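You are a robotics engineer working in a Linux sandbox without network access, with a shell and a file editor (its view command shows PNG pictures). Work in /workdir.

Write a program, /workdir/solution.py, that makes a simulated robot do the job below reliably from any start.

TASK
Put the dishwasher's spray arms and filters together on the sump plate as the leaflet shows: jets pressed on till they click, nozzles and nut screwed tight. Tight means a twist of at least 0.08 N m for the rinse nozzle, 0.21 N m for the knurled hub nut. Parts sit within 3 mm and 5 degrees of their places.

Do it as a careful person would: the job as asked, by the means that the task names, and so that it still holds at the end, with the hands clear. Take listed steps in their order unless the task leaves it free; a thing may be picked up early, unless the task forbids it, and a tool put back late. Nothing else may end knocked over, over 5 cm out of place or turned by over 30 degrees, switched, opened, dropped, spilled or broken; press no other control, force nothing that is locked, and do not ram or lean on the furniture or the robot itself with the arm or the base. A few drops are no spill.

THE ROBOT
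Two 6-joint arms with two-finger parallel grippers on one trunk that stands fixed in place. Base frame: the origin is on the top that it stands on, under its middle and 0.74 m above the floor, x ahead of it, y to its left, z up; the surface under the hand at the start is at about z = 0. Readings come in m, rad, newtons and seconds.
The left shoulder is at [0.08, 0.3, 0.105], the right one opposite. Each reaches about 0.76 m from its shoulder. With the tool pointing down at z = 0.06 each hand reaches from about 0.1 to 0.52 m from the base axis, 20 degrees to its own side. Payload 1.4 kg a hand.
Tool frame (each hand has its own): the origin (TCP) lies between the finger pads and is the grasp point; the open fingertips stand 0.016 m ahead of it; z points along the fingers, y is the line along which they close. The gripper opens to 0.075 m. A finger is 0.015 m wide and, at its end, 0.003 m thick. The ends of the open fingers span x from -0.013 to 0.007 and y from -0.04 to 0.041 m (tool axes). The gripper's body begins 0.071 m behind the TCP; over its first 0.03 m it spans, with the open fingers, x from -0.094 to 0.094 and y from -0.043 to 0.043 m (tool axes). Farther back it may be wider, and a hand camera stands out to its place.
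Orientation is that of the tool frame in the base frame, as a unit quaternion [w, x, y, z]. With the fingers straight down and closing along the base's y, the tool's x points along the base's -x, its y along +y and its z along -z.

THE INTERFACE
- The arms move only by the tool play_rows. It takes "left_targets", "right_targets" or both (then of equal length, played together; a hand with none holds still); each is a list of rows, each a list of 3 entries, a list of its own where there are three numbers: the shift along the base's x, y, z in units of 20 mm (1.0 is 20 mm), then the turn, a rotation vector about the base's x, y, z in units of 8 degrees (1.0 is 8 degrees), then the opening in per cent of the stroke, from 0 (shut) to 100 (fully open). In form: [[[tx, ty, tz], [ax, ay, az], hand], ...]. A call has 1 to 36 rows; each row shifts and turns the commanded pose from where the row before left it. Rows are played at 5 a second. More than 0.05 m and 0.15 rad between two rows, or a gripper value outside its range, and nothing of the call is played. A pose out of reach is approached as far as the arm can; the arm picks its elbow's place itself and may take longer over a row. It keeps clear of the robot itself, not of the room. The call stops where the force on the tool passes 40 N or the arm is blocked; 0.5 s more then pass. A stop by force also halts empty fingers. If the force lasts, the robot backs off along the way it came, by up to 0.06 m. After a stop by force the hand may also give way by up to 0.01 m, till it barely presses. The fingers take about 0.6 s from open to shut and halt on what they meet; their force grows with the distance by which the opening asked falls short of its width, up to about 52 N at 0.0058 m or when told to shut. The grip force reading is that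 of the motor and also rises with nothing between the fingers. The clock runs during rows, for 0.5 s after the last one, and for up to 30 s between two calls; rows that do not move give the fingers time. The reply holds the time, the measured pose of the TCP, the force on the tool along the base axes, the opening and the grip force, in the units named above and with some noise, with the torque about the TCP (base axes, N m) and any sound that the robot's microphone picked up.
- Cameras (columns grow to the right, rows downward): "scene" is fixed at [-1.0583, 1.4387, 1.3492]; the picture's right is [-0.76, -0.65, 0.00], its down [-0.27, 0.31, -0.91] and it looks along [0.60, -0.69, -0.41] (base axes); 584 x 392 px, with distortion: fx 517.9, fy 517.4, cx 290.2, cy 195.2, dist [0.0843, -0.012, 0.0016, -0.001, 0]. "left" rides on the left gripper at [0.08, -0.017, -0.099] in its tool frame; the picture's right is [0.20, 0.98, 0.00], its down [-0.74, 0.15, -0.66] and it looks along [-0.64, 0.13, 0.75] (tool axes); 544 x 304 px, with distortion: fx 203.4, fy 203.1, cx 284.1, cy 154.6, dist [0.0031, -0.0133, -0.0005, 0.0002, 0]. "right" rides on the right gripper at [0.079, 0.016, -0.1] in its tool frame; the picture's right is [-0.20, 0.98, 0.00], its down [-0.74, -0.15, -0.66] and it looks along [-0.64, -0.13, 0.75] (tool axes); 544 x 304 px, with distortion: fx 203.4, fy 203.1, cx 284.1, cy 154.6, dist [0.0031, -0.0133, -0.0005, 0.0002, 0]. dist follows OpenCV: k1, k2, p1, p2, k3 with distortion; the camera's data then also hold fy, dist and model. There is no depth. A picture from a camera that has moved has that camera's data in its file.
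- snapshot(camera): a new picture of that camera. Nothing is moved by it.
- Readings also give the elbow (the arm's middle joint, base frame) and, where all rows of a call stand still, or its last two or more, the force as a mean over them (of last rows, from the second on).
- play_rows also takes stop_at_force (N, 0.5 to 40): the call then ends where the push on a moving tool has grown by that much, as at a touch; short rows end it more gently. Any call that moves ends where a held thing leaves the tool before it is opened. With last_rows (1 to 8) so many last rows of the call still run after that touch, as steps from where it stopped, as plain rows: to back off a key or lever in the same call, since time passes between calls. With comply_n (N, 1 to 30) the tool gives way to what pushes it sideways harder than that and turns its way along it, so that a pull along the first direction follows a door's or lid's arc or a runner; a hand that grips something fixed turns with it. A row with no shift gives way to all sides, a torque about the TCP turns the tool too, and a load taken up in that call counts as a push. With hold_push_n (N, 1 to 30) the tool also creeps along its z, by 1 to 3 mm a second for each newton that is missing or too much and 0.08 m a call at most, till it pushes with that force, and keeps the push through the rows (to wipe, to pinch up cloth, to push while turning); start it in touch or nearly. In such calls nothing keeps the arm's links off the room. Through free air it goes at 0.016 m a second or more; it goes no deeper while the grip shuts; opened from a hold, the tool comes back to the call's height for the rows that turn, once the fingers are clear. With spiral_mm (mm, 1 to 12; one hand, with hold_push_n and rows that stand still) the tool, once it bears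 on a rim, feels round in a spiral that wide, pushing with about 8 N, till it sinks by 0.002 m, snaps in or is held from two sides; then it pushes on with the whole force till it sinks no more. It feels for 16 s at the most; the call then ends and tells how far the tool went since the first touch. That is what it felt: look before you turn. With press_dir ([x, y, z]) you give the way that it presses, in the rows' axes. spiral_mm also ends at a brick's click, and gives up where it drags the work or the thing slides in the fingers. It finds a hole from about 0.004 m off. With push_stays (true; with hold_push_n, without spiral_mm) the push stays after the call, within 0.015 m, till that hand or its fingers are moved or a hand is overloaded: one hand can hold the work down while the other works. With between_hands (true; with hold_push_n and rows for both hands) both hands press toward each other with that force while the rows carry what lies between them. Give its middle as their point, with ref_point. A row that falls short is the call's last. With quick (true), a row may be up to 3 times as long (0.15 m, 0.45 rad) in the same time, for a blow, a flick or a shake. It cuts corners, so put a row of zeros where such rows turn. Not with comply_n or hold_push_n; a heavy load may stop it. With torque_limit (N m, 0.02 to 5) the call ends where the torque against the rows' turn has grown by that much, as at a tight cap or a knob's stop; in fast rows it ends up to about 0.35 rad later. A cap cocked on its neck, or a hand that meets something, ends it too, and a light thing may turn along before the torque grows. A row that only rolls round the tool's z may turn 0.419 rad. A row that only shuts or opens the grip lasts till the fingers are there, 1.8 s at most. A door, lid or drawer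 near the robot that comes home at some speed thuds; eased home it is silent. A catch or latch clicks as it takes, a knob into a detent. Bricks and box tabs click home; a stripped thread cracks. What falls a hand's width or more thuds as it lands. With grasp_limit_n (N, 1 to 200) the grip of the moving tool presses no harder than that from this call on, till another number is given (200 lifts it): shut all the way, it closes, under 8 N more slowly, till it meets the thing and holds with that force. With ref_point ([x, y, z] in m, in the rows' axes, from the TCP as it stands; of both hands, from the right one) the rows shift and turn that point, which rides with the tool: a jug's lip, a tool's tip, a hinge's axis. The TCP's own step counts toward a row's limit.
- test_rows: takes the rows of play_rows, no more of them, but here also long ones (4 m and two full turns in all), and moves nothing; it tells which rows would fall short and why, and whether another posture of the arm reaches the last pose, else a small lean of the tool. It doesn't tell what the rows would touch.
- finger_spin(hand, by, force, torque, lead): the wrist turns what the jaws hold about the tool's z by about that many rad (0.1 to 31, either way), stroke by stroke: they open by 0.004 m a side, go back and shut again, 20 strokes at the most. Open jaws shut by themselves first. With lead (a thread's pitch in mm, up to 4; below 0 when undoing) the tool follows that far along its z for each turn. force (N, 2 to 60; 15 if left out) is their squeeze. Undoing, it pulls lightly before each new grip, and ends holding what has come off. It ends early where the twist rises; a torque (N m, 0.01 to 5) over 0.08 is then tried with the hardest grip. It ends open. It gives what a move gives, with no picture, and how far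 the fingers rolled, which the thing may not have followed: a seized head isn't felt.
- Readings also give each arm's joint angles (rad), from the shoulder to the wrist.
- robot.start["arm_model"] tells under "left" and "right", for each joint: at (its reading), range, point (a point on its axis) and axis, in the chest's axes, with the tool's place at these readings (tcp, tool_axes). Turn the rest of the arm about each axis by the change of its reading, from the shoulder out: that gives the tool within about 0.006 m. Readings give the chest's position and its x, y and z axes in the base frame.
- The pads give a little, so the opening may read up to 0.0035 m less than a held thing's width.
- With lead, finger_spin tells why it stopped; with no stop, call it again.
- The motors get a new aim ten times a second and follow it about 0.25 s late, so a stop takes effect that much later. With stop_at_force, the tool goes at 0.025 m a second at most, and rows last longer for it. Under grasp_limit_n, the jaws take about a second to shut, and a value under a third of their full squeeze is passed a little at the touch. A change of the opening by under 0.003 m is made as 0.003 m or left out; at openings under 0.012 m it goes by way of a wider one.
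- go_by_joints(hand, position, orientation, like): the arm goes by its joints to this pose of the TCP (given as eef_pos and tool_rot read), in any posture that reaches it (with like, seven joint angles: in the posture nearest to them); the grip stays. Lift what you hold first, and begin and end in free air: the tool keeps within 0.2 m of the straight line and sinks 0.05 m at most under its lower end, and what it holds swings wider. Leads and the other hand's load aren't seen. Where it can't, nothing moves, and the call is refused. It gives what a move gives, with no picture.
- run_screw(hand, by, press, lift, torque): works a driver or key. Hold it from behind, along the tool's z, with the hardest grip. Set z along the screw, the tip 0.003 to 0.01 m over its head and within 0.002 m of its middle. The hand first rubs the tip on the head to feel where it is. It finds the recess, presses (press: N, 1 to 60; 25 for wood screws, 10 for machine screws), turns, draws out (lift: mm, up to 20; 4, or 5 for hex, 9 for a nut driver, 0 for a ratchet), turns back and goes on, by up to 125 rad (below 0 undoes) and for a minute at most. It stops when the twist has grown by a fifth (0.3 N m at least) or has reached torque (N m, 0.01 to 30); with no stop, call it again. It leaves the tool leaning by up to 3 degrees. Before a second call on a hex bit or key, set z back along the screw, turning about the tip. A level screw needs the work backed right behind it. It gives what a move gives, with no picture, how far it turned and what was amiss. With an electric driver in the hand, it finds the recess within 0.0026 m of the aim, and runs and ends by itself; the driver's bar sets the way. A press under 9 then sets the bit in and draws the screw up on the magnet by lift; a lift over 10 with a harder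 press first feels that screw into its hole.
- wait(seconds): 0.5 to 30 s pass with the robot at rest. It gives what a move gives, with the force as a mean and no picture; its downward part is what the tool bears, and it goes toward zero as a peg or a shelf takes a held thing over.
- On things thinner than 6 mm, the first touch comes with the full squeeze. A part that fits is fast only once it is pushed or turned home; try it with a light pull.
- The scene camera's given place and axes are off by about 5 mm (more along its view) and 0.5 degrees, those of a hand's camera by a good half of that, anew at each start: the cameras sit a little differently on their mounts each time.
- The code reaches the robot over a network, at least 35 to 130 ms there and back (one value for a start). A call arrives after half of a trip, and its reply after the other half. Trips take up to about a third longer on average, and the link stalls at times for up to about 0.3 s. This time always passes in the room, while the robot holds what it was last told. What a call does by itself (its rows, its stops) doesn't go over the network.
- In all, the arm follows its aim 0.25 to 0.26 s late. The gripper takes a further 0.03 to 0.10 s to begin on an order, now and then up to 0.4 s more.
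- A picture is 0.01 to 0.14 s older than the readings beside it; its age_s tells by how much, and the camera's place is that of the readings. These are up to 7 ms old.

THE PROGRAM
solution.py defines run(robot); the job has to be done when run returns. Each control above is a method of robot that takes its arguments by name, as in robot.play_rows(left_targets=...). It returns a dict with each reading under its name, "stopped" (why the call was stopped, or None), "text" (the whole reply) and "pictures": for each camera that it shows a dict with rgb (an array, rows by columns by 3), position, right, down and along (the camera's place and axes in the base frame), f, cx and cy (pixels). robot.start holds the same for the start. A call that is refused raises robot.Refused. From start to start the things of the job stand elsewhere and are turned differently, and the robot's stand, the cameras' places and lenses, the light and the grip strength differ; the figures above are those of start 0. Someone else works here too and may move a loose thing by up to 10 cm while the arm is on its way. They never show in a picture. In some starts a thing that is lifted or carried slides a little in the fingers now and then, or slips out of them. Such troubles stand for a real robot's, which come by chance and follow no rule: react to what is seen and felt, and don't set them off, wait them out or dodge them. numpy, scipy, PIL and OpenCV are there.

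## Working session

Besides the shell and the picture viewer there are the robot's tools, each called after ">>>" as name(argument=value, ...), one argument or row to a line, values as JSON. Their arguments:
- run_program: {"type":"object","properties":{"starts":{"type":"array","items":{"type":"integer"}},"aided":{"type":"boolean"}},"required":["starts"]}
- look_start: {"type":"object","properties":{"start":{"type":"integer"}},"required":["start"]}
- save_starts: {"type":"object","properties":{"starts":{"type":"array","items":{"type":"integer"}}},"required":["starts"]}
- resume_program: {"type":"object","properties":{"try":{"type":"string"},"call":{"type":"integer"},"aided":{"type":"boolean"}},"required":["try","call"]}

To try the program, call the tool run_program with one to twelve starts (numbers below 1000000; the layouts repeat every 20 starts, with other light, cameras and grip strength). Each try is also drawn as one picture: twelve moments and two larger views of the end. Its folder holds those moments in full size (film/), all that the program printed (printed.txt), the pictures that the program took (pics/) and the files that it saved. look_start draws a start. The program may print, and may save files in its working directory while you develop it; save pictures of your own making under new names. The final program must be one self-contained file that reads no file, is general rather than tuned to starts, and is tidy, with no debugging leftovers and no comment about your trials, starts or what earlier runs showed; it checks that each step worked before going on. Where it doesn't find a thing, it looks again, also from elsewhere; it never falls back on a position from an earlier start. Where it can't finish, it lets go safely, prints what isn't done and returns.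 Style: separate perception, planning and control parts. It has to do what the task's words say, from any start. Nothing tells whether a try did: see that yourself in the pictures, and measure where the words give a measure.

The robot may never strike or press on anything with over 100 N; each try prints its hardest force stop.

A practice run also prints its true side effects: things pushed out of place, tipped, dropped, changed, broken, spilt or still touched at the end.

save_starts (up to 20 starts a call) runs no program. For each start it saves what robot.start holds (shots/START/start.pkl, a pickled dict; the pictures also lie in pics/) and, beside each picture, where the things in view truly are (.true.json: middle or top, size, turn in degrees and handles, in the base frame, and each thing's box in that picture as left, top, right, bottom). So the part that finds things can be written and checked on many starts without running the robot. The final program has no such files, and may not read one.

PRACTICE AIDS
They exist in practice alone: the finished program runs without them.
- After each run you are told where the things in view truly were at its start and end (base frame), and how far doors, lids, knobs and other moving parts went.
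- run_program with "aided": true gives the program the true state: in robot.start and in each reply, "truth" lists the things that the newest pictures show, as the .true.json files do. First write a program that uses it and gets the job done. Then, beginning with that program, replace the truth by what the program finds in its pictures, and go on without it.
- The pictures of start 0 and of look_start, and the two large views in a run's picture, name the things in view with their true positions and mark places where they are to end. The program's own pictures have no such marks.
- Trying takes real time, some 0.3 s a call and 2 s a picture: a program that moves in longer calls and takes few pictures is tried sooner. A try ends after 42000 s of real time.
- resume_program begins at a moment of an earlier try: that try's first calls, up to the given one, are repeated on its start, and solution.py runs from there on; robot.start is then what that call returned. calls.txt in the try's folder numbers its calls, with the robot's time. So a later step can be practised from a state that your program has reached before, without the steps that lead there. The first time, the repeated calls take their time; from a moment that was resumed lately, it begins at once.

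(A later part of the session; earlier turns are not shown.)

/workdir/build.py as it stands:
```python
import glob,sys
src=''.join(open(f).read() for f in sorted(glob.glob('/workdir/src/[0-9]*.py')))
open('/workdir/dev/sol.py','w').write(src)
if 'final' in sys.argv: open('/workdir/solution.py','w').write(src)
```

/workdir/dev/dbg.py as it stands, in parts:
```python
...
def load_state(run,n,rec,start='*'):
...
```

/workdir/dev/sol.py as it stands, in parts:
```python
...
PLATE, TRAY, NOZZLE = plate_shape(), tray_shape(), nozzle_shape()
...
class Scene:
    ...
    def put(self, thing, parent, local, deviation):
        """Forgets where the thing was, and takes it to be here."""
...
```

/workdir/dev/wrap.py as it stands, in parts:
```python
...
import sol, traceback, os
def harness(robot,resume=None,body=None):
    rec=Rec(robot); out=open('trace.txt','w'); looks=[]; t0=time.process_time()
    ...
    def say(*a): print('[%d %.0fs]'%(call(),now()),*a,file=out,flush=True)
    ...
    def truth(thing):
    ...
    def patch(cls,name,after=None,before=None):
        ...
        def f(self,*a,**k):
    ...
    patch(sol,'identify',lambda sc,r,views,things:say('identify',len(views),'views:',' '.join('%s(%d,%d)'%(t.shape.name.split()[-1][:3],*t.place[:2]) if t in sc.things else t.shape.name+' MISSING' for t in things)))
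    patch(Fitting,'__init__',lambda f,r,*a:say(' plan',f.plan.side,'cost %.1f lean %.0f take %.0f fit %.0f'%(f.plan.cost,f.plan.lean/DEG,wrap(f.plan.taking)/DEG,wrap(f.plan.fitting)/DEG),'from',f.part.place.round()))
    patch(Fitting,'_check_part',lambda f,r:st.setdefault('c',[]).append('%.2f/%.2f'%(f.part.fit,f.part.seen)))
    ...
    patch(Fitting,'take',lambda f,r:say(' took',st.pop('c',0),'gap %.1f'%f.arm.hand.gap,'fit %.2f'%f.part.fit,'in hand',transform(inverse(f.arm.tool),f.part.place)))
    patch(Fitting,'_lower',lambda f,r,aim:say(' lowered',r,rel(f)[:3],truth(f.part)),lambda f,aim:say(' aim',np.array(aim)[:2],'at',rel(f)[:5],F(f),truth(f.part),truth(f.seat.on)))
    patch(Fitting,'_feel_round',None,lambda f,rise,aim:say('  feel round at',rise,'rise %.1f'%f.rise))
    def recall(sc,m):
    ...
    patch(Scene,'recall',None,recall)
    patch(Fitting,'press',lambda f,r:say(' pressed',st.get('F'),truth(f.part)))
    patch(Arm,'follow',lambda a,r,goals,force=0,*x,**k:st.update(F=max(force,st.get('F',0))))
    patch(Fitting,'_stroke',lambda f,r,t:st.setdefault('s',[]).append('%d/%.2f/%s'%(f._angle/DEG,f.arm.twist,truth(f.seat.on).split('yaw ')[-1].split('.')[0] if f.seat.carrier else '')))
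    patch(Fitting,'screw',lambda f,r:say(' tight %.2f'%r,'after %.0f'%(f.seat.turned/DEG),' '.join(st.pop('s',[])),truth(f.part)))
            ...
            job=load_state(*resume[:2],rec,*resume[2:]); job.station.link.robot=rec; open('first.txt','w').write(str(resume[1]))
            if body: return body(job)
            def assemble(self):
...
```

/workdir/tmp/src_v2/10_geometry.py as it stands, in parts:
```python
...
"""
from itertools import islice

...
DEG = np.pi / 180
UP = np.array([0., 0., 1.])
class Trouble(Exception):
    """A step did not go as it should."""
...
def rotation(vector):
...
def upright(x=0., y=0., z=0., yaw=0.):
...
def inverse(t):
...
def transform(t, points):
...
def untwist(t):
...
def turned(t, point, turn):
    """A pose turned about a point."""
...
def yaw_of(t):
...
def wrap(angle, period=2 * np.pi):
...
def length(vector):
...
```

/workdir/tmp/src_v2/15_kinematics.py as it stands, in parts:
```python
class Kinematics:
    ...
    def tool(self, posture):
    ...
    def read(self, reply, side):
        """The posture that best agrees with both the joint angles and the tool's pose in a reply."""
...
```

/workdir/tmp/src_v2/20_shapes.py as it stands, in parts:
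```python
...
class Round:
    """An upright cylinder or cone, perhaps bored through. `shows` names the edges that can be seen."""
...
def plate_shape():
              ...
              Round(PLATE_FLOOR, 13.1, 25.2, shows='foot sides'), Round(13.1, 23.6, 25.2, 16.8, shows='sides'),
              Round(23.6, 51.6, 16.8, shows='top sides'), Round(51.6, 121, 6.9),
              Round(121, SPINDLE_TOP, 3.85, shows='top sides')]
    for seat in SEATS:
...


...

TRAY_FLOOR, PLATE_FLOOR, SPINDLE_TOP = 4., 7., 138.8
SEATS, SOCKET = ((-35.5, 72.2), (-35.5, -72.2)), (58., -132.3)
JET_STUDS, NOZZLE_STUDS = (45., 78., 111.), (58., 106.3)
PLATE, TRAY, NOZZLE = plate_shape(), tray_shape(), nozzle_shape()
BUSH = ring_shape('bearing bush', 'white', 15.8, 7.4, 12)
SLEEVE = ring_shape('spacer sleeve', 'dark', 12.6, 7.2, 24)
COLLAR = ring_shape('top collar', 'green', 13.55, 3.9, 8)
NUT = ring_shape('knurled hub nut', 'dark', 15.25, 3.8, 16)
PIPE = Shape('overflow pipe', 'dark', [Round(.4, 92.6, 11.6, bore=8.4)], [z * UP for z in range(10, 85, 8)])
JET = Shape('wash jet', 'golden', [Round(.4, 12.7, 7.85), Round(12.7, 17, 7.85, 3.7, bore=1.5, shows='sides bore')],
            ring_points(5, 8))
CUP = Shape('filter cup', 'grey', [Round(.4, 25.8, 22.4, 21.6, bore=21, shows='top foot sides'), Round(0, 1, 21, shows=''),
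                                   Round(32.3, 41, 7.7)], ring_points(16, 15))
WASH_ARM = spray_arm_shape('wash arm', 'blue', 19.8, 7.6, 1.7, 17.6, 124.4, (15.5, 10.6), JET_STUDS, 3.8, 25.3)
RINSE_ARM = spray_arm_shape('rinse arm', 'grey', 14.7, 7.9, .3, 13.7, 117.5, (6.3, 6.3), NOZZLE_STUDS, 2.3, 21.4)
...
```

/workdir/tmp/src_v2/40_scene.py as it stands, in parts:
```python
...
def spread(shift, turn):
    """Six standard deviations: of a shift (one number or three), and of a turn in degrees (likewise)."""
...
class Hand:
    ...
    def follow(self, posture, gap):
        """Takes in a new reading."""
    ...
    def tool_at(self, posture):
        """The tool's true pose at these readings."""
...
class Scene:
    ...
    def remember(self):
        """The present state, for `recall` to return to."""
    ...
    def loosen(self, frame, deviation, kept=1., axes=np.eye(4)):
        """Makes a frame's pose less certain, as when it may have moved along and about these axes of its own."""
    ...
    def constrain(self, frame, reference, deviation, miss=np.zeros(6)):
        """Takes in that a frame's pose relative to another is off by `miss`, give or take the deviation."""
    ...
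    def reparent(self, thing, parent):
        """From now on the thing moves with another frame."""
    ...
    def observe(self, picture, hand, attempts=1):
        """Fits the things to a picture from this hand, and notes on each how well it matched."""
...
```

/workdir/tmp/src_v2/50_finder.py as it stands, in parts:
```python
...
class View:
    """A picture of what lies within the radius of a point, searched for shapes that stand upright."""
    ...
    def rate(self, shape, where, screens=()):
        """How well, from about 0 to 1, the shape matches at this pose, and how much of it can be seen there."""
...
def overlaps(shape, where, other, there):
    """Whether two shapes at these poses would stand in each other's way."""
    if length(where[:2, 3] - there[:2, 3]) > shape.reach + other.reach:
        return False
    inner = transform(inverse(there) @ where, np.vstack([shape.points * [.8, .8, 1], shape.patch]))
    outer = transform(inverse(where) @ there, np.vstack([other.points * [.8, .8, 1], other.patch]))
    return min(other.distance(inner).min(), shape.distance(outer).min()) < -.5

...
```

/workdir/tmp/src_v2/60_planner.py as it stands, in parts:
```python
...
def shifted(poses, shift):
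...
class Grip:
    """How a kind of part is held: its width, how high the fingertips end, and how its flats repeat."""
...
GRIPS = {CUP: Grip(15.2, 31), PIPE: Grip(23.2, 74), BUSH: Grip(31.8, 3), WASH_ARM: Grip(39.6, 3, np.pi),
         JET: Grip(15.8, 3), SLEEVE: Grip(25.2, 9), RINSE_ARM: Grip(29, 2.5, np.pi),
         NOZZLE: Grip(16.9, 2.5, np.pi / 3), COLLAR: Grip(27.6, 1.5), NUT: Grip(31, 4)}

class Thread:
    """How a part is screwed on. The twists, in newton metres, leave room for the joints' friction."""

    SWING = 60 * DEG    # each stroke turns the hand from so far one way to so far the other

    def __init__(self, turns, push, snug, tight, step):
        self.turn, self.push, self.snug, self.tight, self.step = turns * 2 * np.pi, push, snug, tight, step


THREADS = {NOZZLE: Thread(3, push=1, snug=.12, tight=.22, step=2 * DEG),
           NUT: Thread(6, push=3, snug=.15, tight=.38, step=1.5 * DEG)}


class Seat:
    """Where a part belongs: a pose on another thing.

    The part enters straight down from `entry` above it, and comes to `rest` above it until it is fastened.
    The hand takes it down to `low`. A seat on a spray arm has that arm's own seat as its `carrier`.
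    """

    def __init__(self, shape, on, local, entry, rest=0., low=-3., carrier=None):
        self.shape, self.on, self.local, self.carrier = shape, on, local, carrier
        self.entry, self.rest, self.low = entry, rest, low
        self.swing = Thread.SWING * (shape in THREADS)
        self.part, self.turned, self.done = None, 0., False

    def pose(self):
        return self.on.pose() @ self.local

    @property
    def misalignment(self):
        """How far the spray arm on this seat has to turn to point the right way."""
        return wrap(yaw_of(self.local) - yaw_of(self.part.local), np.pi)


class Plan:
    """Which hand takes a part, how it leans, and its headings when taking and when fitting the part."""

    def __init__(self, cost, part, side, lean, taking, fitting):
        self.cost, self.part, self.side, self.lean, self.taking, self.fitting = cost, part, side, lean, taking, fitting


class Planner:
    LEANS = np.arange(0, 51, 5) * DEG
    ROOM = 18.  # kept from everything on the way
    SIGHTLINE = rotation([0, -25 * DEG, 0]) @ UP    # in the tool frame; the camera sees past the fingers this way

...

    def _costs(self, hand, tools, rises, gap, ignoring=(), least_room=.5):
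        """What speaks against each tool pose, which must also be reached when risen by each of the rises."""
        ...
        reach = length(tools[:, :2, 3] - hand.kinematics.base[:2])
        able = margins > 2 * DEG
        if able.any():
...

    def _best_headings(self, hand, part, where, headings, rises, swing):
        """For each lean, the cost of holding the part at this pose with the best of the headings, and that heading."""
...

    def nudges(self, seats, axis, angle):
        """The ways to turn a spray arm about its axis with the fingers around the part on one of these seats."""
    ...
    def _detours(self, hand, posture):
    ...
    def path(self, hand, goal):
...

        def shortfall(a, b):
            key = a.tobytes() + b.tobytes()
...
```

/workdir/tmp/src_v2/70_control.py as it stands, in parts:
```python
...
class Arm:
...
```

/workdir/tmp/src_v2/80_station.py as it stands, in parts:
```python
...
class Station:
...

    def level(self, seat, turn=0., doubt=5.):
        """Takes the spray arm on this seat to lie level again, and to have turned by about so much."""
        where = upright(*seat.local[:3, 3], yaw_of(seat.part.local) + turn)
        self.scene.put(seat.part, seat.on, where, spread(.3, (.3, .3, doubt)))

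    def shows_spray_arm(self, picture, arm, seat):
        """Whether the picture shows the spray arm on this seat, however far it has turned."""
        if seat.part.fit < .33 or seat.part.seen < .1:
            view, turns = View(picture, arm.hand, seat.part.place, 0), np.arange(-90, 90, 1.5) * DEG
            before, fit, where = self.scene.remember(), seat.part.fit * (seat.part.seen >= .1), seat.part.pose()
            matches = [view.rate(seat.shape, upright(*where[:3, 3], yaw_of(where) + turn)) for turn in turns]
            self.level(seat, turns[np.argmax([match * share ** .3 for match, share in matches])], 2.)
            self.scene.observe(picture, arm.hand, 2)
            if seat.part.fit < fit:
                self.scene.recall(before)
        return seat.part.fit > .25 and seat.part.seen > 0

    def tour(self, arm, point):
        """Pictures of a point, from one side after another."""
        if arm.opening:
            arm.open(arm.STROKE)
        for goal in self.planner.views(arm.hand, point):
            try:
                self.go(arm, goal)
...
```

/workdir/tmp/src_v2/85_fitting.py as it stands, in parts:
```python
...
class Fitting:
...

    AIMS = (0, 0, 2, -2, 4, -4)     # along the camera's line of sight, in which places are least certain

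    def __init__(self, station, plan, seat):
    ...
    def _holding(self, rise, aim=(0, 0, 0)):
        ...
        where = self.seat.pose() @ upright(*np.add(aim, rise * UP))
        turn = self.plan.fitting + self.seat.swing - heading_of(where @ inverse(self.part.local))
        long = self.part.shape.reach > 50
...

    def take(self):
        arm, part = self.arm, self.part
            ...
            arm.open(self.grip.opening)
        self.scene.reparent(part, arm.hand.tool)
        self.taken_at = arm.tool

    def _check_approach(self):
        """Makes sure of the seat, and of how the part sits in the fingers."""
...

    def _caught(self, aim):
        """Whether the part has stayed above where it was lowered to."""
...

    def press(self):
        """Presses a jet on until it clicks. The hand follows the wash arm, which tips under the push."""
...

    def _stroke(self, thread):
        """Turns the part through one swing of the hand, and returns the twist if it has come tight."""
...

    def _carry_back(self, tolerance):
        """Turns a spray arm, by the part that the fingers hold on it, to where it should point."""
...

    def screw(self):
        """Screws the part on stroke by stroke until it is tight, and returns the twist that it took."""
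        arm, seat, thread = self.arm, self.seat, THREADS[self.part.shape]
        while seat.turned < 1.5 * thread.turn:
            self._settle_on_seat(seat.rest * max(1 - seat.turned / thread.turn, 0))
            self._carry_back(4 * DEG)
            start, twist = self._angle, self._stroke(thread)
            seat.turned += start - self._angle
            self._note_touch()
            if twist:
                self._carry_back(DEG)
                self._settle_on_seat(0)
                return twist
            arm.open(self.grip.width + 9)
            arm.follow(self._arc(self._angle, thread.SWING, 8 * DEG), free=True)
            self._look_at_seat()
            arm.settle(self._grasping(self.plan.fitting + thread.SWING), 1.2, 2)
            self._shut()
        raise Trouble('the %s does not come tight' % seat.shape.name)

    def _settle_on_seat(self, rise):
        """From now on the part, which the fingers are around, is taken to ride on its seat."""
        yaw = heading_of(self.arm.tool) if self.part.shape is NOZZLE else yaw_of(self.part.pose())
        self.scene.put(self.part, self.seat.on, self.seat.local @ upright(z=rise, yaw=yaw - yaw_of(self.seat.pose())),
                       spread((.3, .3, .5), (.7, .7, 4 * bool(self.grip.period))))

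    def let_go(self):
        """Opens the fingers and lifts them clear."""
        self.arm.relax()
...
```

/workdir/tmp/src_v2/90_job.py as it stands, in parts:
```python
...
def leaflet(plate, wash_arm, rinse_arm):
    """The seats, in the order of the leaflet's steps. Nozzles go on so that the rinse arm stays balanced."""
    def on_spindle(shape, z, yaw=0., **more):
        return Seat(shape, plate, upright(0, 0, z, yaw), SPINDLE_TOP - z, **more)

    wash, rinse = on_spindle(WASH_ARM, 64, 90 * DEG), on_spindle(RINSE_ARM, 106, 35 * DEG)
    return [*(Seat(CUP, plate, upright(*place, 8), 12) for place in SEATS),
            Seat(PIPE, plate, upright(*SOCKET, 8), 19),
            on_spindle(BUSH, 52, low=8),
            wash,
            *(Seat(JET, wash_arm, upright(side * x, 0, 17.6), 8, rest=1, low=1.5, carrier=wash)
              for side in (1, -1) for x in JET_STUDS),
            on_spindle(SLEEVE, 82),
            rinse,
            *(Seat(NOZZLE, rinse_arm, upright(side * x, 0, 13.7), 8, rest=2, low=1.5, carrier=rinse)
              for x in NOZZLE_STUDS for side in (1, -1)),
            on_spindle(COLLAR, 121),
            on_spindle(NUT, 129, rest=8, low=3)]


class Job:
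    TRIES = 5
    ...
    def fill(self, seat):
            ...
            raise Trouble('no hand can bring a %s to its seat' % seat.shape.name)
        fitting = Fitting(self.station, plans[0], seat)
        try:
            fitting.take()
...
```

```bash
cd /workdir && cat > tmp/ed1.py <<'E'
import re
def sub(f,a,b,n=1):
    p='/workdir/src/'+f; s=open(p).read()
    assert s.count(a)>=1,(f,a)
    assert n==0 or s.count(a)==n,(f,a,s.count(a))
    open(p,'w').write(s.replace(a,b))
def between(f,a,b,new):
    p='/workdir/src/'+f; s=open(p).read(); i=s.index(a); j=s.index(b,i) if b else len(s)
    open(p,'w').write(s[:i]+new+s[j:])
E
cat > tmp/e.py <<'E'
from ed1 import *
# planner
between('60_planner.py','class Thread:','class Planner:','''class Thread:
    """How a part is screwed on. The twists are in newton metres beyond the joints' friction."""

    def __init__(self, turns, push, snug, tight, step):
        self.turn, self.push, self.snug, self.tight, self.step = turns * 2 * np.pi, push, snug, tight, step


THREADS = {NOZZLE: Thread(3, push=1, snug=.12, tight=.18, step=2 * DEG),
           NUT: Thread(6, push=3, snug=.18, tight=.34, step=1.5 * DEG)}


class Seat:
    """Where a part belongs: a pose on another thing.

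    On its way down the part can catch at the heights of the `ledges`, and it stays at `rest` until it is fastened.
    The hand takes it down to `low`. A seat on a spray arm has that arm's own seat as its `carrier`.
    """

    def __init__(self, shape, on, local, ledges, rest=0., low=-3., carrier=None):
        self.shape, self.on, self.local, self.carrier = shape, on, local, carrier
        self.ledges, self.entry, self.rest, self.low = ledges, ledges[0], rest, low
        self.part, self.turned, self.done, self.plans_tried = None, 0., False, []

    def pose(self):
        return self.on.pose() @ self.local

    @property
    def misalignment(self):
        """How far the spray arm on this seat has to turn to point the right way."""
        return wrap(yaw_of(self.local) - yaw_of(self.part.local), np.pi)


class Plan:
    """Which hand takes a part, how it leans, and its headings when taking and when fitting the part.

    Each stroke of screwing turns the hand from `swing` on one side of the fitting heading to as far on the other.
    """

    def __init__(self, cost, part, side, lean, taking, fitting, swing=0.):
        self.cost, self.part, self.side = cost, part, side
        self.lean, self.taking, self.fitting, self.swing = lean, taking, fitting, swing

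    def resembles(self, other):
        return self.side == other.side and self.swing == other.swing and abs(self.lean - other.lean) < 8 * DEG


''')
sub('60_planner.py','''    ROOM = 18.  # kept from everything on the way
''','''    SWINGS = {60 * DEG: 0, 40 * DEG: 1.5, 25 * DEG: 3}  # and what each costs
    ROOM = 18.  # kept from everything on the way
''')
sub('60_planner.py','''    def _costs(self, hand, tools, rises, gap, ignoring=(), least_room=.5):''','''    def _costs(self, hand, tools, rises, gap, ignoring=(), least_room=.5, least_margin=2 * DEG):''')
sub('60_planner.py','able = margins > 2 * DEG','able = margins > least_margin')
between('60_planner.py','    def _best_headings','    def nudges','''    def _best_headings(self, hand, part, where, headings, rises, swing=0.):
        """For each lean, the cost of holding the part at this pose with the best of the headings, and that heading."""
        grip, margin = GRIPS[part.shape], (5 if swing else 2) * DEG
        heading, lean = (each.ravel() for each in np.meshgrid(headings, self.LEANS))
        costs = np.mean([self._costs(hand, grip.tools(where, heading + turn, lean), rises, grip.opening, [part], .5, margin)
                         for turn in np.unique(np.linspace(-swing, swing, 5))], axis=0).reshape(len(self.LEANS), -1)
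        return costs.min(1), headings[costs.argmin(1)]

    def plans(self, parts, seat):
        """The ways to bring one of these parts to the seat, best first. Ways like those already tried come later."""
        grip, swings, plans = GRIPS[seat.shape], self.SWINGS if seat.shape in THREADS else {0: 0}, []
        headings = (Grip(0, 0) if seat.shape in THREADS else grip).headings(seat.pose())
        for side, hand in self.scene.hands.items():
            takes = {part: self._best_headings(hand, part, part.pose(), grip.headings(part.pose()), (0, 30))
                     for part in parts if part is not seat.part}
            for swing, extra in swings.items():
                fitting_costs, fittings = self._best_headings(hand, parts[0], seat.pose(), headings,
                                                              (max(seat.low, 0), seat.entry + 12), swing)
                for part in parts:
                    costs, takings = takes.get(part, (0, fittings + swing))
                    plans += [Plan(cost, part, side, *rest, swing) for cost, *rest in
                              zip(costs + fitting_costs + extra, self.LEANS, takings, fittings) if np.isfinite(cost)]
        return sorted(plans, key=lambda plan: plan.cost + sum(map(plan.resembles, seat.plans_tried)))

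''')
between('60_planner.py','        def shortfall(a, b):',None,'''        def is_free(a, b, growth):
            """Whether the room along a stretch grows by so much with the distance from the path's ends."""
            key = a.tobytes() + b.tobytes()
            if key not in known:
                tools = hand.tool_at(np.linspace(a, b, int(length(b - a) / .03) + 3))
                known[key] = (length(tools[:, None, :3, 3] - ends[:, :3, 3]),
                              self.clearance(hand, tools, hand.gap, loaded=True))
            distances, room = known[key]
            return np.all(room >= (end_room - 1 + growth * distances).min(1).clip(None, self.ROOM))

        routes = [(start, a, b, goal) for a in self._detours(hand, start) for b in self._detours(hand, goal)]
        routes.sort(key=lambda route: length(np.diff(route, axis=0)).sum())
        for growth, route in product((.15, .06, .02), routes):
            if all(is_free(route[i], route[i + 1], growth) for i in (0, 2, 1)):
                return [b for a, b in zip(route, route[1:]) if a is not b] or [goal]
        raise Trouble('there is no free way for the %s hand' % hand.side)
''')
sub('10_geometry.py','from itertools import islice','from itertools import islice, product')
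# finder
sub('50_finder.py','''    if length(where[:2, 3] - there[:2, 3]) > shape.reach + other.reach:
        return False
''','''    if length(where[:2, 3] - there[:2, 3]) > shape.reach + other.reach:
        return False
    if length(where[:3, 3] - there[:3, 3]) < 8:
        return True
''')
# station
between('80_station.py','    def level(self','    def tour(','''    def level(self, seat, turn=0., doubt=5.):
        """Takes the spray arm on this seat to be at rest, and to have turned by about so much.

        It lies level, except that a nozzle at only one end of the rinse arm may weigh that end down.
        """
        load = sum(thing.local[0, 3] for thing in self.scene.things if thing.parent is seat.part)
        droop = 1.5 * np.sign(load) * (seat.shape is RINSE_ARM and abs(load) > 80)
        where = upright(*seat.local[:3, 3], yaw_of(seat.part.local) + turn) @ pose(rotation([0, droop * DEG, 0]))
        self.scene.put(seat.part, seat.on, where, spread(.3, (.3, .3 + abs(droop), doubt)))

    def shows_spray_arm(self, picture, arm, seat):
        """Whether the picture shows the spray arm on this seat, however far it has turned."""
        if seat.part.fit < .33 or not seat.part.seen:
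            view, turns = View(picture, arm.hand, seat.part.place, 0), np.arange(-90, 90, 1.5) * DEG
            before, fit, where = self.scene.remember(), seat.part.fit * bool(seat.part.seen), seat.part.pose()
            matches = [view.rate(seat.shape, upright(*where[:3, 3], yaw_of(where) + turn)) for turn in turns]
            self.level(seat, turns[np.argmax([match * share ** .3 for match, share in matches] * np.cos(turns / 2))], 2.)
            self.scene.observe(picture, arm.hand, 2)
            if seat.part.fit < fit:
                self.scene.recall(before)
        return seat.part.fit > .22 and seat.part.seen > 0

''')
# fitting
F='85_fitting.py'
sub(F,'''    AIMS = (0, 0, 2, -2, 4, -4)     # along the camera's line of sight, in which places are least certain
''','''    AIMS = ((0, 0), (0, 0), (0, 0), (-1.5, 0), (1.5, 0), (0, 1.2), (0, -1.2), (-3, 0), (3, 0))     # ahead and aside
    SEEMS_NEARER = 1.4  # a small part's outline shows slightly too large
''')
sub(F,'turn = self.plan.fitting + self.seat.swing - heading_of','turn = self.plan.fitting + self.plan.swing - heading_of')
sub(F,'''        self.scene.reparent(part, arm.hand.tool)
        self.taken_at = arm.tool
''','''        self.scene.reparent(part, arm.hand.tool)
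        self._deepen(self.SEEMS_NEARER * (part.shape not in (CUP, PIPE)))
        self.taken_at = arm.tool
''')
sub(F,'''    def take(self):''','''    def _deepen(self, distance):
        """Takes the held part to be so much farther from the camera than it seems."""
        part, camera = self.part, self.arm.hand.camera
        ray = transform(inverse(part.pose()), camera.place)
        part.local = part.local @ pose(place=-distance * ray / length(ray))
        self.scene.constrain(part, camera, spread(.4, 99))

    def take(self):''')
between(F,'    def _caught(self, aim):','    def press(self):','''    def _felt_rise(self):
        """The rise of the part once it has been lowered. A spray arm may have given way under it."""
        before = self.scene.remember()
        if self.seat.carrier:
            self.scene.loosen(self.seat.on, TIPPED)
            self.station.look(self.arm, 2)
        rise = self.rise
        self.scene.recall(before)
        return rise

    def _feel_round(self, rise, aim):
        angles = np.linspace(0, 4 * np.pi, 21)[1:]
        circle = np.minimum(angles / 3, 2.2)[:, None] * np.c_[np.cos(angles), np.sin(angles), 0 * angles]
        self.arm.follow([self._holding(rise, aim + step) for step in [*circle, circle[-1] / 2, np.zeros(3)]])

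    def _hover(self, rise, aim):
        self.arm.glide(self._holding(rise, aim), 4.)
        for _ in range(1 + (self.part.shape is NOZZLE)):
            self.station.look(self.arm)
            self.arm.settle(self._holding(rise, aim), tries=5)

    def _pass(self, ledge):
        """Takes the part down past a ledge. Where it catches, that tells how far from the camera it truly is."""
        arm, seat = self.arm, self.seat
        below = max(ledge - 9, seat.low)
        for aim in self.AIMS:
            aim = rotation((self.plan.fitting + self.plan.swing - yaw_of(seat.pose())) * UP) @ [*aim, 0]
            self._hover(ledge + 3.5, aim)
            arm.glide(self._holding(below, aim), 3., free=False)
            caught_at = self._felt_rise()
            if caught_at < (ledge + below) / 2 and seat.shape is not NUT:
                return
            self._feel_round(below, aim)
            if self._felt_rise() < (ledge + below) / 2 or seat.shape is NUT:
                return
            arm.glide(self._holding(ledge + 6, aim), 3., free=False)
            self._note_touch()
            self._check_approach()
            if self.rise < ledge - 3:
                return arm.glide(shifted(arm.tool, (self.rise - ledge - 6) * UP), 3., free=False)
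            self._deepen(np.clip(caught_at - ledge, -3, 3))
        raise Trouble('the %s does not go onto its seat' % seat.shape.name)

    def insert(self):
        arm, seat = self.arm, self.seat
        arm.lift(28)
        self.station.go(arm, self._holding(seat.entry + 12))
        self._check_approach()
        for ledge in seat.ledges:
            self._pass(ledge)
        if seat.ledges[-1] - 9 > seat.low:
            arm.glide(self._holding(seat.low), 3., free=False)
            if self.rise > max(seat.low, 0) + 6:
                raise Trouble('the %s jams on its way down' % seat.shape.name)
        seat.part = self.part

''')
between(F,'    def _stroke(self, thread):','    def _carry_back','''    def _stroke(self, thread, friction):
        """Turns the part through one swing of the hand, and returns the twist if it has come tight."""
        arm, end = self.arm, -self.plan.swing
        pace = 7.5 if self.seat.turned + 2.4 * self.plan.swing < thread.turn else 3.5
        for _ in range(8):
            try:
                arm.follow(self._arc(self._angle, end, pace * DEG), thread.push, torque_limit=thread.snug)
                return None
            except Snug:
                for count, goal in enumerate(self._arc(self._angle, end - 2 * DEG, thread.step)):
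                    arm.follow([goal], thread.push)
                    twist = arm.twist - friction
                    if twist > thread.tight:
                        arm.relax()
                        return twist
                    if count > 4 and twist < thread.snug / 2:
                        break
                else:
                    return None
        return None

''')
between(F,'    def screw(self):','    def _settle_on_seat','''    def screw(self):
        """Screws the part on stroke by stroke until it is tight, and returns the twist that it took."""
        arm, seat, thread, swing = self.arm, self.seat, THREADS[self.part.shape], self.plan.swing
        idle_twists = [.05]
        while seat.turned < 1.5 * thread.turn:
            self._settle_on_seat(seat.rest * max(1 - seat.turned / thread.turn, 0))
            self._carry_back(4 * DEG)
            start = self._angle
            try:
                twist = self._stroke(thread, np.median(idle_twists))
            finally:
                seat.turned += start - self._angle
            self._note_touch()
            if twist and seat.turned < thread.turn / 2:
                raise Trouble('the %s jams before it is home' % seat.shape.name)
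            if twist:
                self._carry_back(DEG)
                self._settle_on_seat(0)
                return twist
            idle_twists.append(arm.twist)
            arm.open(self.grip.width + 9)
            arm.follow(self._arc(self._angle, swing, 8 * DEG), free=True)
            self._look_at_seat()
            arm.settle(self._grasping(self.plan.fitting + swing), 1.2, 2)
            self._shut()
        raise Trouble('the %s does not come tight' % seat.shape.name)

''')
J='90_job.py'
between(J,'    def on_spindle','class Job','''    def on_spindle(shape, z, yaw=0., **more):
        return Seat(shape, plate, upright(0, 0, z, yaw), [top - z for top in (SPINDLE_TOP, SPINDLE_STEP) if top > z], **more)

    wash, rinse = on_spindle(WASH_ARM, 64, 90 * DEG), on_spindle(RINSE_ARM, 106, 35 * DEG)
    return [*(Seat(CUP, plate, upright(*place, 8), [12]) for place in SEATS),
            Seat(PIPE, plate, upright(*SOCKET, 8), [18]),
            on_spindle(BUSH, 52, low=8),
            wash,
            *(Seat(JET, wash_arm, upright(side * x, 0, 17.6), [7.7], rest=1, low=1.5, carrier=wash)
              for side in (1, -1) for x in JET_STUDS),
            on_spindle(SLEEVE, 82),
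            rinse,
            *(Seat(NOZZLE, rinse_arm, upright(side * x, 0, 13.7), [7.7], rest=2, low=1.5, carrier=rinse)
              for x in NOZZLE_STUDS for side in (1, -1)),
            on_spindle(COLLAR, 121),
            on_spindle(NUT, 129, rest=8, low=3)]


''')
sub(J,'''        fitting = Fitting(self.station, plans[0], seat)
''','''        seat.plans_tried.append(plans[0])
        fitting = Fitting(self.station, plans[0], seat)
''')
sub('20_shapes.py','Round(51.6, 121, 6.9),\n              Round(121, SPINDLE_TOP','Round(51.6, SPINDLE_STEP, 6.9),\n              Round(SPINDLE_STEP, SPINDLE_TOP')
sub('20_shapes.py','TRAY_FLOOR, PLATE_FLOOR, SPINDLE_TOP = 4., 7., 138.8','TRAY_FLOOR, PLATE_FLOOR, SPINDLE_STEP, SPINDLE_TOP = 4., 7., 121., 138.8')
E
cd tmp && python3 e.py && cd .. && python3 - <<'E'
p='/workdir/dev/wrap.py'; s=open(p).read()
i=s.index("    patch(Fitting,'_lower'"); j=s.index("    patch(Fitting,'press'")
s=s[:i]+'''    patch(Fitting,'_hover',lambda f,r,rise,aim:say(' aim',np.array(aim)[:2],'at',rel(f)[:5],F(f),truth(f.part),truth(f.seat.on)))
    patch(Fitting,'_felt_rise',lambda f,r:say('  felt rise %.1f'%r,truth(f.part)))
    patch(Fitting,'_feel_round',None,lambda f,rise,aim:say('  feel round at %.1f'%rise))
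    patch(Fitting,'_deepen',None,lambda f,d:say('  lowered False, deepen %.1f'%d) if sys._getframe(2).f_code.co_name=='_pass' else 0)
'''+s[j:]
s=s.replace("lambda f,r,t:st.setdefault('s'","lambda f,r,*a:st.setdefault('s'").replace("fit %.0f'%(f.plan.cost,","fit %.0f swing %.0f'%(f.plan.cost,").replace("wrap(f.plan.fitting)/DEG),'from'","wrap(f.plan.fitting)/DEG,f.plan.swing/DEG),'from'")
s=s.replace("            if body: return body(job)","            upgrade(job)\n            if body: return body(job)")
s=s.replace("def harness(","""def upgrade(job):
    for seat,new in zip(job.seats,leaflet(job.plate,*[s.part or job.parts[job.seats.index(s)] for s in job.spray_seats])):
        seat.plans_tried=[]
        for k in ('ledges','entry','rest','low'): setattr(seat,k,getattr(new,k))
def harness(""")
open(p,'w').write(s)
E
python3 build.py && cat > tmp/p2.py <<'E'
import sys,glob,re; sys.path.insert(0,'/workdir/dev')
from wrap import *
def state(run,s,step,k=0):
    c=[int(l[1:].split()[0]) for l in open('/workdir/runs/%03d_start%d/trace.txt'%(run,s)) if 'STEP %d '%step in l][k]
    job=load_state(run,c,None,s); upgrade(job); return job,c
def plans(job,i):
    seat=job.seats[i]; seated=[o.part for o in job.seats]
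    parts=[seat.part] if seat.part else [p for p in job.parts if p.shape is seat.shape and p not in seated]
    t=time.process_time(); P=job.planner.plans(parts,seat)
    print(i,'%.1fs'%(time.process_time()-t),len(P),[(p.side[0],round(p.cost,1),round(p.lean/DEG),round(wrap(p.fitting)/DEG),round(p.swing/DEG)) for p in P[:3]]); return P
if __name__=='__main__':
    for s,steps in ((4,(13,14,15)),(5,(13,14,15)),(3,(13,14)),(6,(13,14,15,16,18)),(8,(13,14,15,16,18))):
        for i in steps:
            job,c=state(22,s,i); print(s,c,end=' '); plans(job,i)
E
python3 tmp/p2.py
```

```text
4 483 13 1.8s 56 [('r', np.float64(7.5), 25, 48, 40), ('r', np.float64(7.5), 25, 48, 40), ('r', np.float64(7.7), 25, 48, 40)]
4 587 14 1.8s 72 [('r', np.float64(4.6), 10, 46, 60), ('r', np.float64(4.7), 15, 46, 60), ('r', np.float64(4.9), 10, 46, 60)]
4 675 15 1.6s 14 [('r', np.float64(8.8), 30, 49, 40), ('r', np.float64(8.9), 30, 49, 40), ('r', np.float64(9.5), 35, 49, 40)]
5 536 13 1.7s 48 [('r', np.float64(7.3), 25, 39, 40), ('r', np.float64(7.4), 25, 39, 40), ('r', np.float64(7.4), 25, 39, 40)]
5 635 14 1.6s 69 [('r', np.float64(4.6), 15, 51, 60), ('r', np.float64(4.8), 15, 51, 60), ('r', np.float64(4.8), 15, 51, 60)]
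5 723 15 1.5s 12 [('r', np.float64(9.1), 35, 52, 40), ('r', np.float64(9.4), 35, 52, 40), ('r', np.float64(9.7), 30, 37, 25)]
3 588 13 1.7s 56 [('r', np.float64(7.5), 25, 50, 40), ('r', np.float64(7.5), 25, 50, 40), ('r', np.float64(7.7), 25, 50, 40)]
3 703 14 1.8s 72 [('r', np.float64(4.5), 10, 48, 60), ('r', np.float64(4.6), 15, 48, 60), ('r', np.float64(4.7), 10, 48, 60)]
6 498 13 1.8s 57 [('r', np.float64(7.7), 25, 48, 40), ('r', np.float64(7.9), 25, 48, 40), ('r', np.float64(7.9), 25, 48, 40)]
6 632 14 1.9s 75 [('r', np.float64(4.9), 15, 47, 60), ('r', np.float64(5.1), 15, 47, 60), ('r', np.float64(5.1), 20, 47, 60)]
6 729 15 1.7s 17 [('r', np.float64(9.5), 35, 46, 40), ('r', np.float64(10.2), 30, 46, 25), ('r', np.float64(10.2), 35, 46, 40)]
6 830 16 1.8s 26 [('r', np.float64(4.6), 10, 47, 60), ('r', np.float64(4.8), 15, 47, 60), ('r', np.float64(5.1), 20, 47, 60)]
6 1002 18 1.7s 17 [('r', np.float64(6.4), 20, 57, 40), ('r', np.float64(6.8), 25, 42, 40), ('r', np.float64(7.4), 30, 42, 40)]
8 491 13 1.7s 53 [('r', np.float64(8.2), 30, 51, 40), ('r', np.float64(8.3), 30, 51, 40), ('r', np.float64(8.8), 40, 51, 60)]
8 607 14 1.8s 75 [('r', np.float64(4.9), 15, 48, 60), ('r', np.float64(5.1), 15, 48, 60), ('r', np.float64(5.2), 20, 48, 60)]
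8 713 15 1.6s 11 [('l', np.float64(10.4), 40, -25, 60), ('r', np.float64(10.9), 40, 50, 40), ('r', np.float64(11.2), 35, 50, 25)]
8 817 16 1.8s 27 [('r', np.float64(4.5), 10, 50, 60), ('r', np.float64(4.6), 5, 50, 60), ('r', np.float64(4.7), 15, 50, 60)]
8 924 18 1.7s 18 [('r', np.float64(6.4), 20, 45, 40), ('r', np.float64(6.8), 25, 45, 40), ('r', np.float64(7.1), 35, 45, 60)]
```

```bash
cd /workdir && sed -i 's/SWINGS = {60 \* DEG: 0, 40 \* DEG: 1.5, 25 \* DEG: 3}/SWINGS = {60 * DEG: 0, 40 * DEG: 2, 25 * DEG: 4}/' src/60_planner.py && python3 build.py && cat > solution.py <<'E'
import sys; sys.path.insert(0,'/workdir/dev')
from wrap import *
def body(job):
    seat=job.seats[18]; part=job.parts[18]
    f=Fitting(job.station,job.planner.plans([part],seat)[0],seat); arm=f.arm
    f.take(); arm.lift(28); job.station.go(arm,f._holding(seat.entry+12)); f._check_approach()
    def tr(tag):
        T=job.station.link.reply['truth']; n=[t for t in T if t['name']==NUT.name]; p=[t for t in T if t['name']==PLATE.name]
        print(tag,'rel',untwist(inverse(seat.pose())@part.pose())[:3],'F',np.array(job.station.link.reply[arm.side+'_wrist_force']),[(np.array(t['centre'][:2])*1e3,np.array(t['foot_top_z'])*1e3,t['tilt']) for t in n+p])
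    for aim in ([4,0,0],[0,2.5,0],[1.5,0,0],[0,0,0]):
        aim=np.array(aim,float); print('aim',aim)
        f._hover(13.3,aim); tr('hover')
        arm.glide(f._holding(3,aim),3.,free=False); tr('down')
        arm.glide(f._holding(15,aim),3.,free=False); tr('pull')
        if f.rise<12: break
    arm.glide(f._holding(3,aim),3.,free=False); tr('down')
    seat.part=part; f._settle_on_seat(8); f._stroke(THREADS[NUT],.05); arm.relax(); t0=arm.tool; tr('stroke')
    arm.glide(shifted(t0,6*UP),3.,free=False); tr('pull6'); print(arm.tool[:3,3]-t0[:3,3])
    arm.glide(shifted(t0,10*UP),3.,free=False); tr('pull10'); print(arm.tool[:3,3]-t0[:3,3])
    arm.glide(t0,3.,free=False); tr('back')
def run(robot): harness(robot,(22,924,8),body)
E
```

```text
(no output)
```

>>> resume_program(
  try="022_start8",
  call=924,
  aided=true,
)

```text
start 8: the program ran to its end; ended at 1593 s after 52 calls; force stops 0; side effects: sump nut is still touched; picture: runs/023_start8/film.png
truly, at the start (base frame, m): sump plate middle [0.333, 0.045, 0.07], turned -88.0 degrees; filter cup middle [0.45, 0.395, 0.025], turned -90.0 degrees; filter cup middle [0.445, -0.285, 0.025], turned -90.0 degrees; overflow pipe middle [0.445, -0.352, 0.051], turned -90.0 degrees; bearing bush middle [0.388, 0.418, 0.01], turned -90.0 degrees; wash arm middle [0.35, 0.278, 0.017], turned 0.0 degrees; spacer sleeve middle [0.388, 0.358, 0.016], turned -90.0 degrees; rinse arm middle [0.35, -0.215, 0.015], turned 0.0 degrees; top collar middle [0.36, -0.292, 0.008], turned -90.0 degrees; knurled hub nut middle [0.36, -0.354, 0.012], turned -90.0 degrees; wash jet middle [0.288, 0.42, 0.013], turned -90.0 degrees; wash jet middle [0.288, 0.365, 0.013], turned -90.0 degrees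; wash jet middle [0.334, 0.42, 0.013], turned -90.0 degrees; wash jet middle [0.334, 0.365, 0.013], turned -90.0 degrees; rinse nozzle middle [0.3, -0.292, 0.013], turned -90.0 degrees; rinse nozzle middle [0.3, -0.352, 0.013], turned -90.0 degrees
truly, at the end (base frame, m): sump plate middle [0.333, 0.046, 0.07], turned -88.0 degrees; filter cup middle [0.295, 0.117, 0.029], turned -102.0 degrees; filter cup middle [0.298, -0.028, 0.029], turned -88.0 degrees; overflow pipe middle [0.393, -0.085, 0.055], turned -52.0 degrees; bearing bush middle [0.333, 0.046, 0.058], turned -150.0 degrees; wash arm middle [0.333, 0.045, 0.077], turned -89.0 degrees; spacer sleeve middle [0.333, 0.045, 0.094], turned -145.0 degrees; rinse arm middle [0.333, 0.045, 0.117], turned 35.0 degrees; top collar middle [0.333, 0.046, 0.125], turned -44.0 degrees; knurled hub nut middle [0.333, 0.046, 0.145], turned -66.0 degrees; wash jet middle [0.332, 0.123, 0.09], turned -139.0 degrees; wash jet middle [0.333, 0.09, 0.09], turned -143.0 degrees; wash jet middle [0.334, 0.0, 0.09], turned -161.0 degrees; wash jet middle [0.332, 0.156, 0.09], turned -128.0 degrees; wash jet middle [0.334, -0.033, 0.09], turned -163.0 degrees; wash jet middle [0.335, -0.066, 0.09], turned -163.0 degrees
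aim [4. 0. 0.]
hover rel [ 3.95  0.   12.82] F [0.3 1.2 0.1] [(array([337.,  46.]), array([141., 158.]), 1), (array([333.,  45.]), array([  0., 139.]), 0)]
down rel [ 3.59  0.2  10.33] F [1.5 1.5 4.5] [(array([336.,  45.]), array([139., 156.]), 1), (array([333.,  45.]), array([  0., 139.]), 0)]
pull rel [ 3.76 -0.67 15.31] F [-3.  -2.4 -1.7] [(array([336.,  45.]), array([144., 161.]), 0), (array([333.,  45.]), array([  0., 139.]), 0)]
aim [0.  2.5 0. ]
hover rel [ 0.59  3.06 13.41] F [1.2 1.7 1.1] [(array([334.,  48.]), array([142., 158.]), 0), (array([333.,  45.]), array([  0., 139.]), 0)]
down rel [ 1.05  3.32 10.09] F [1.7 1.5 4.7] [(array([334.,  48.]), array([139., 156.]), 1), (array([333.,  45.]), array([  0., 139.]), 0)]
pull rel [-0.8   2.16 15.41] F [-1.2 -2.4 -1.8] [(array([333.,  47.]), array([145., 161.]), 0), (array([333.,  45.]), array([  0., 139.]), 0)]
aim [1.5 0.  0. ]
hover rel [ 1.19 -0.54 14.16] F [ 0.  -0.6  0.4] [(array([334.,  43.]), array([143., 160.]), 1), (array([333.,  45.]), array([  0., 139.]), 0)]
down rel [ 0.16 -0.11 10.31] F [1.2 1.2 3.6] [(array([334.,  43.]), array([139., 156.]), 2), (array([333.,  45.]), array([  0., 139.]), 0)]
pull rel [ 1.53 -0.83 14.01] F [-2.2 -2.7 -1.3] [(array([334.,  43.]), array([143., 160.]), 2), (array([333.,  45.]), array([  0., 139.]), 0)]
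aim [0. 0. 0.]
hover rel [ 0.15 -0.36 11.58] F [-0.5 -1.  -1.8] [(array([333.,  43.]), array([140., 156.]), 1), (array([333.,  45.]), array([  0., 139.]), 0)]
down rel [-0.56  1.95  7.65] F [3.6 2.9 4.3] [(array([333.,  46.]), array([137., 153.]), 0), (array([333.,  46.]), array([  0., 139.]), 0)]
pull rel [1.02 0.69 9.74] F [-2.1 -1.8 -3.1] [(array([333.,  46.]), array([138., 155.]), 0), (array([333.,  46.]), array([  0., 139.]), 0)]
down rel [-0.35  1.45  7.97] F [1.8 2.6 4.3] [(array([333.,  46.]), array([137., 153.]), 1), (array([333.,  46.]), array([  0., 139.]), 0)]
stroke rel [0. 0. 8.] F [-0.1  0.3  0. ] [(array([333.,  46.]), array([137., 153.]), 0), (array([333.,  46.]), array([  0., 139.]), 0)]
pull6 rel [0. 0. 8.] F [-2.2 -4.7 -5.4] [(array([333.,  46.]), array([137., 153.]), 0), (array([333.,  46.]), array([  0., 139.]), 0)]
[-0.02  0.42  0.17]
pull10 rel [0. 0. 8.] F [-1.3 -0.1 -4.6] [(array([333.,  46.]), array([137., 153.]), 0), (array([333.,  46.]), array([  0., 139.]), 0)]
[ 0.26 -0.08  0.91]
back rel [0. 0. 8.] F [2.9 2.6 2.2] [(array([333.,  46.]), array([137., 153.]), 0), (array([333.,  46.]), array([  0., 139.]), 0)]
```

```bash
cd /workdir && cat > tmp/e.py <<'E'
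from ed1 import *
F='85_fitting.py'
between(F,'    def _pass(self, ledge):','    def insert(self):','''    def _pass(self, ledge):
        """Takes the part down past a ledge, or until a light pull shows that its thread has taken hold.

        Where it catches instead, that tells how far from the camera it truly is.
        """
        arm, seat = self.arm, self.seat
        below = max(ledge - 9, seat.low)
        for aim in self.AIMS:
            aim = rotation((self.plan.fitting + self.plan.swing - yaw_of(seat.pose())) * UP) @ [*aim, 0]
            self._hover(ledge + 3.5, aim)
            arm.glide(self._holding(below, aim), 3., free=False)
            caught_at = self._felt_rise()
            if caught_at < (ledge + below) / 2:
                return
            self._feel_round(below, aim)
            if self._felt_rise() < (ledge + below) / 2:
                return
            arm.glide(self._holding(ledge + 6, aim), 3., free=False)
            if seat.shape in THREADS and self._felt_rise() < ledge + 2.5:
                arm.glide(self._holding(below, aim), 3., free=False)
                return
            self._note_touch()
            self._check_approach()
            self._deepen(np.clip(caught_at - ledge, -3, 3))
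        raise Trouble('the %s does not go onto its seat' % seat.shape.name)

''')
J='90_job.py'
between(J,'        arm.glide(around(20))\n','    def inspect','''        try:
            arm.glide(around(20))
            self.station.look(arm)
            arm.glide(around(2))
            arm.settle(around(2), .8, 3)
            arm.open(cage)
            angle = np.clip(seat.misalignment, -20 * DEG, 20 * DEG)
            play = np.sign(angle) * (cage - grip.width) / 2.5 / abs(plan.part.local[0, 3])
            arm.follow([turned(around(2), seat.part.place, turn * UP)
                        for turn in np.linspace(0, angle + play, int(abs(angle) / DEG) + 4)[1:]])
            self.station.level(seat, angle, 3.)
        finally:
            arm.open(grip.opening)
            arm.lift(25)
        self.station.look(arm, 2)

''')
E
cd tmp && python3 e.py && cd .. && python3 build.py && cat > tmp/stub.py <<'E'
import sys; sys.path.insert(0,'/workdir/dev')
from wrap import harness
def run(robot): harness(robot)
E
cp tmp/stub.py solution.py; python3 -c "
import sys; sys.path.insert(0,'/workdir/dev'); import wrap"
```

```text
(no output)
```

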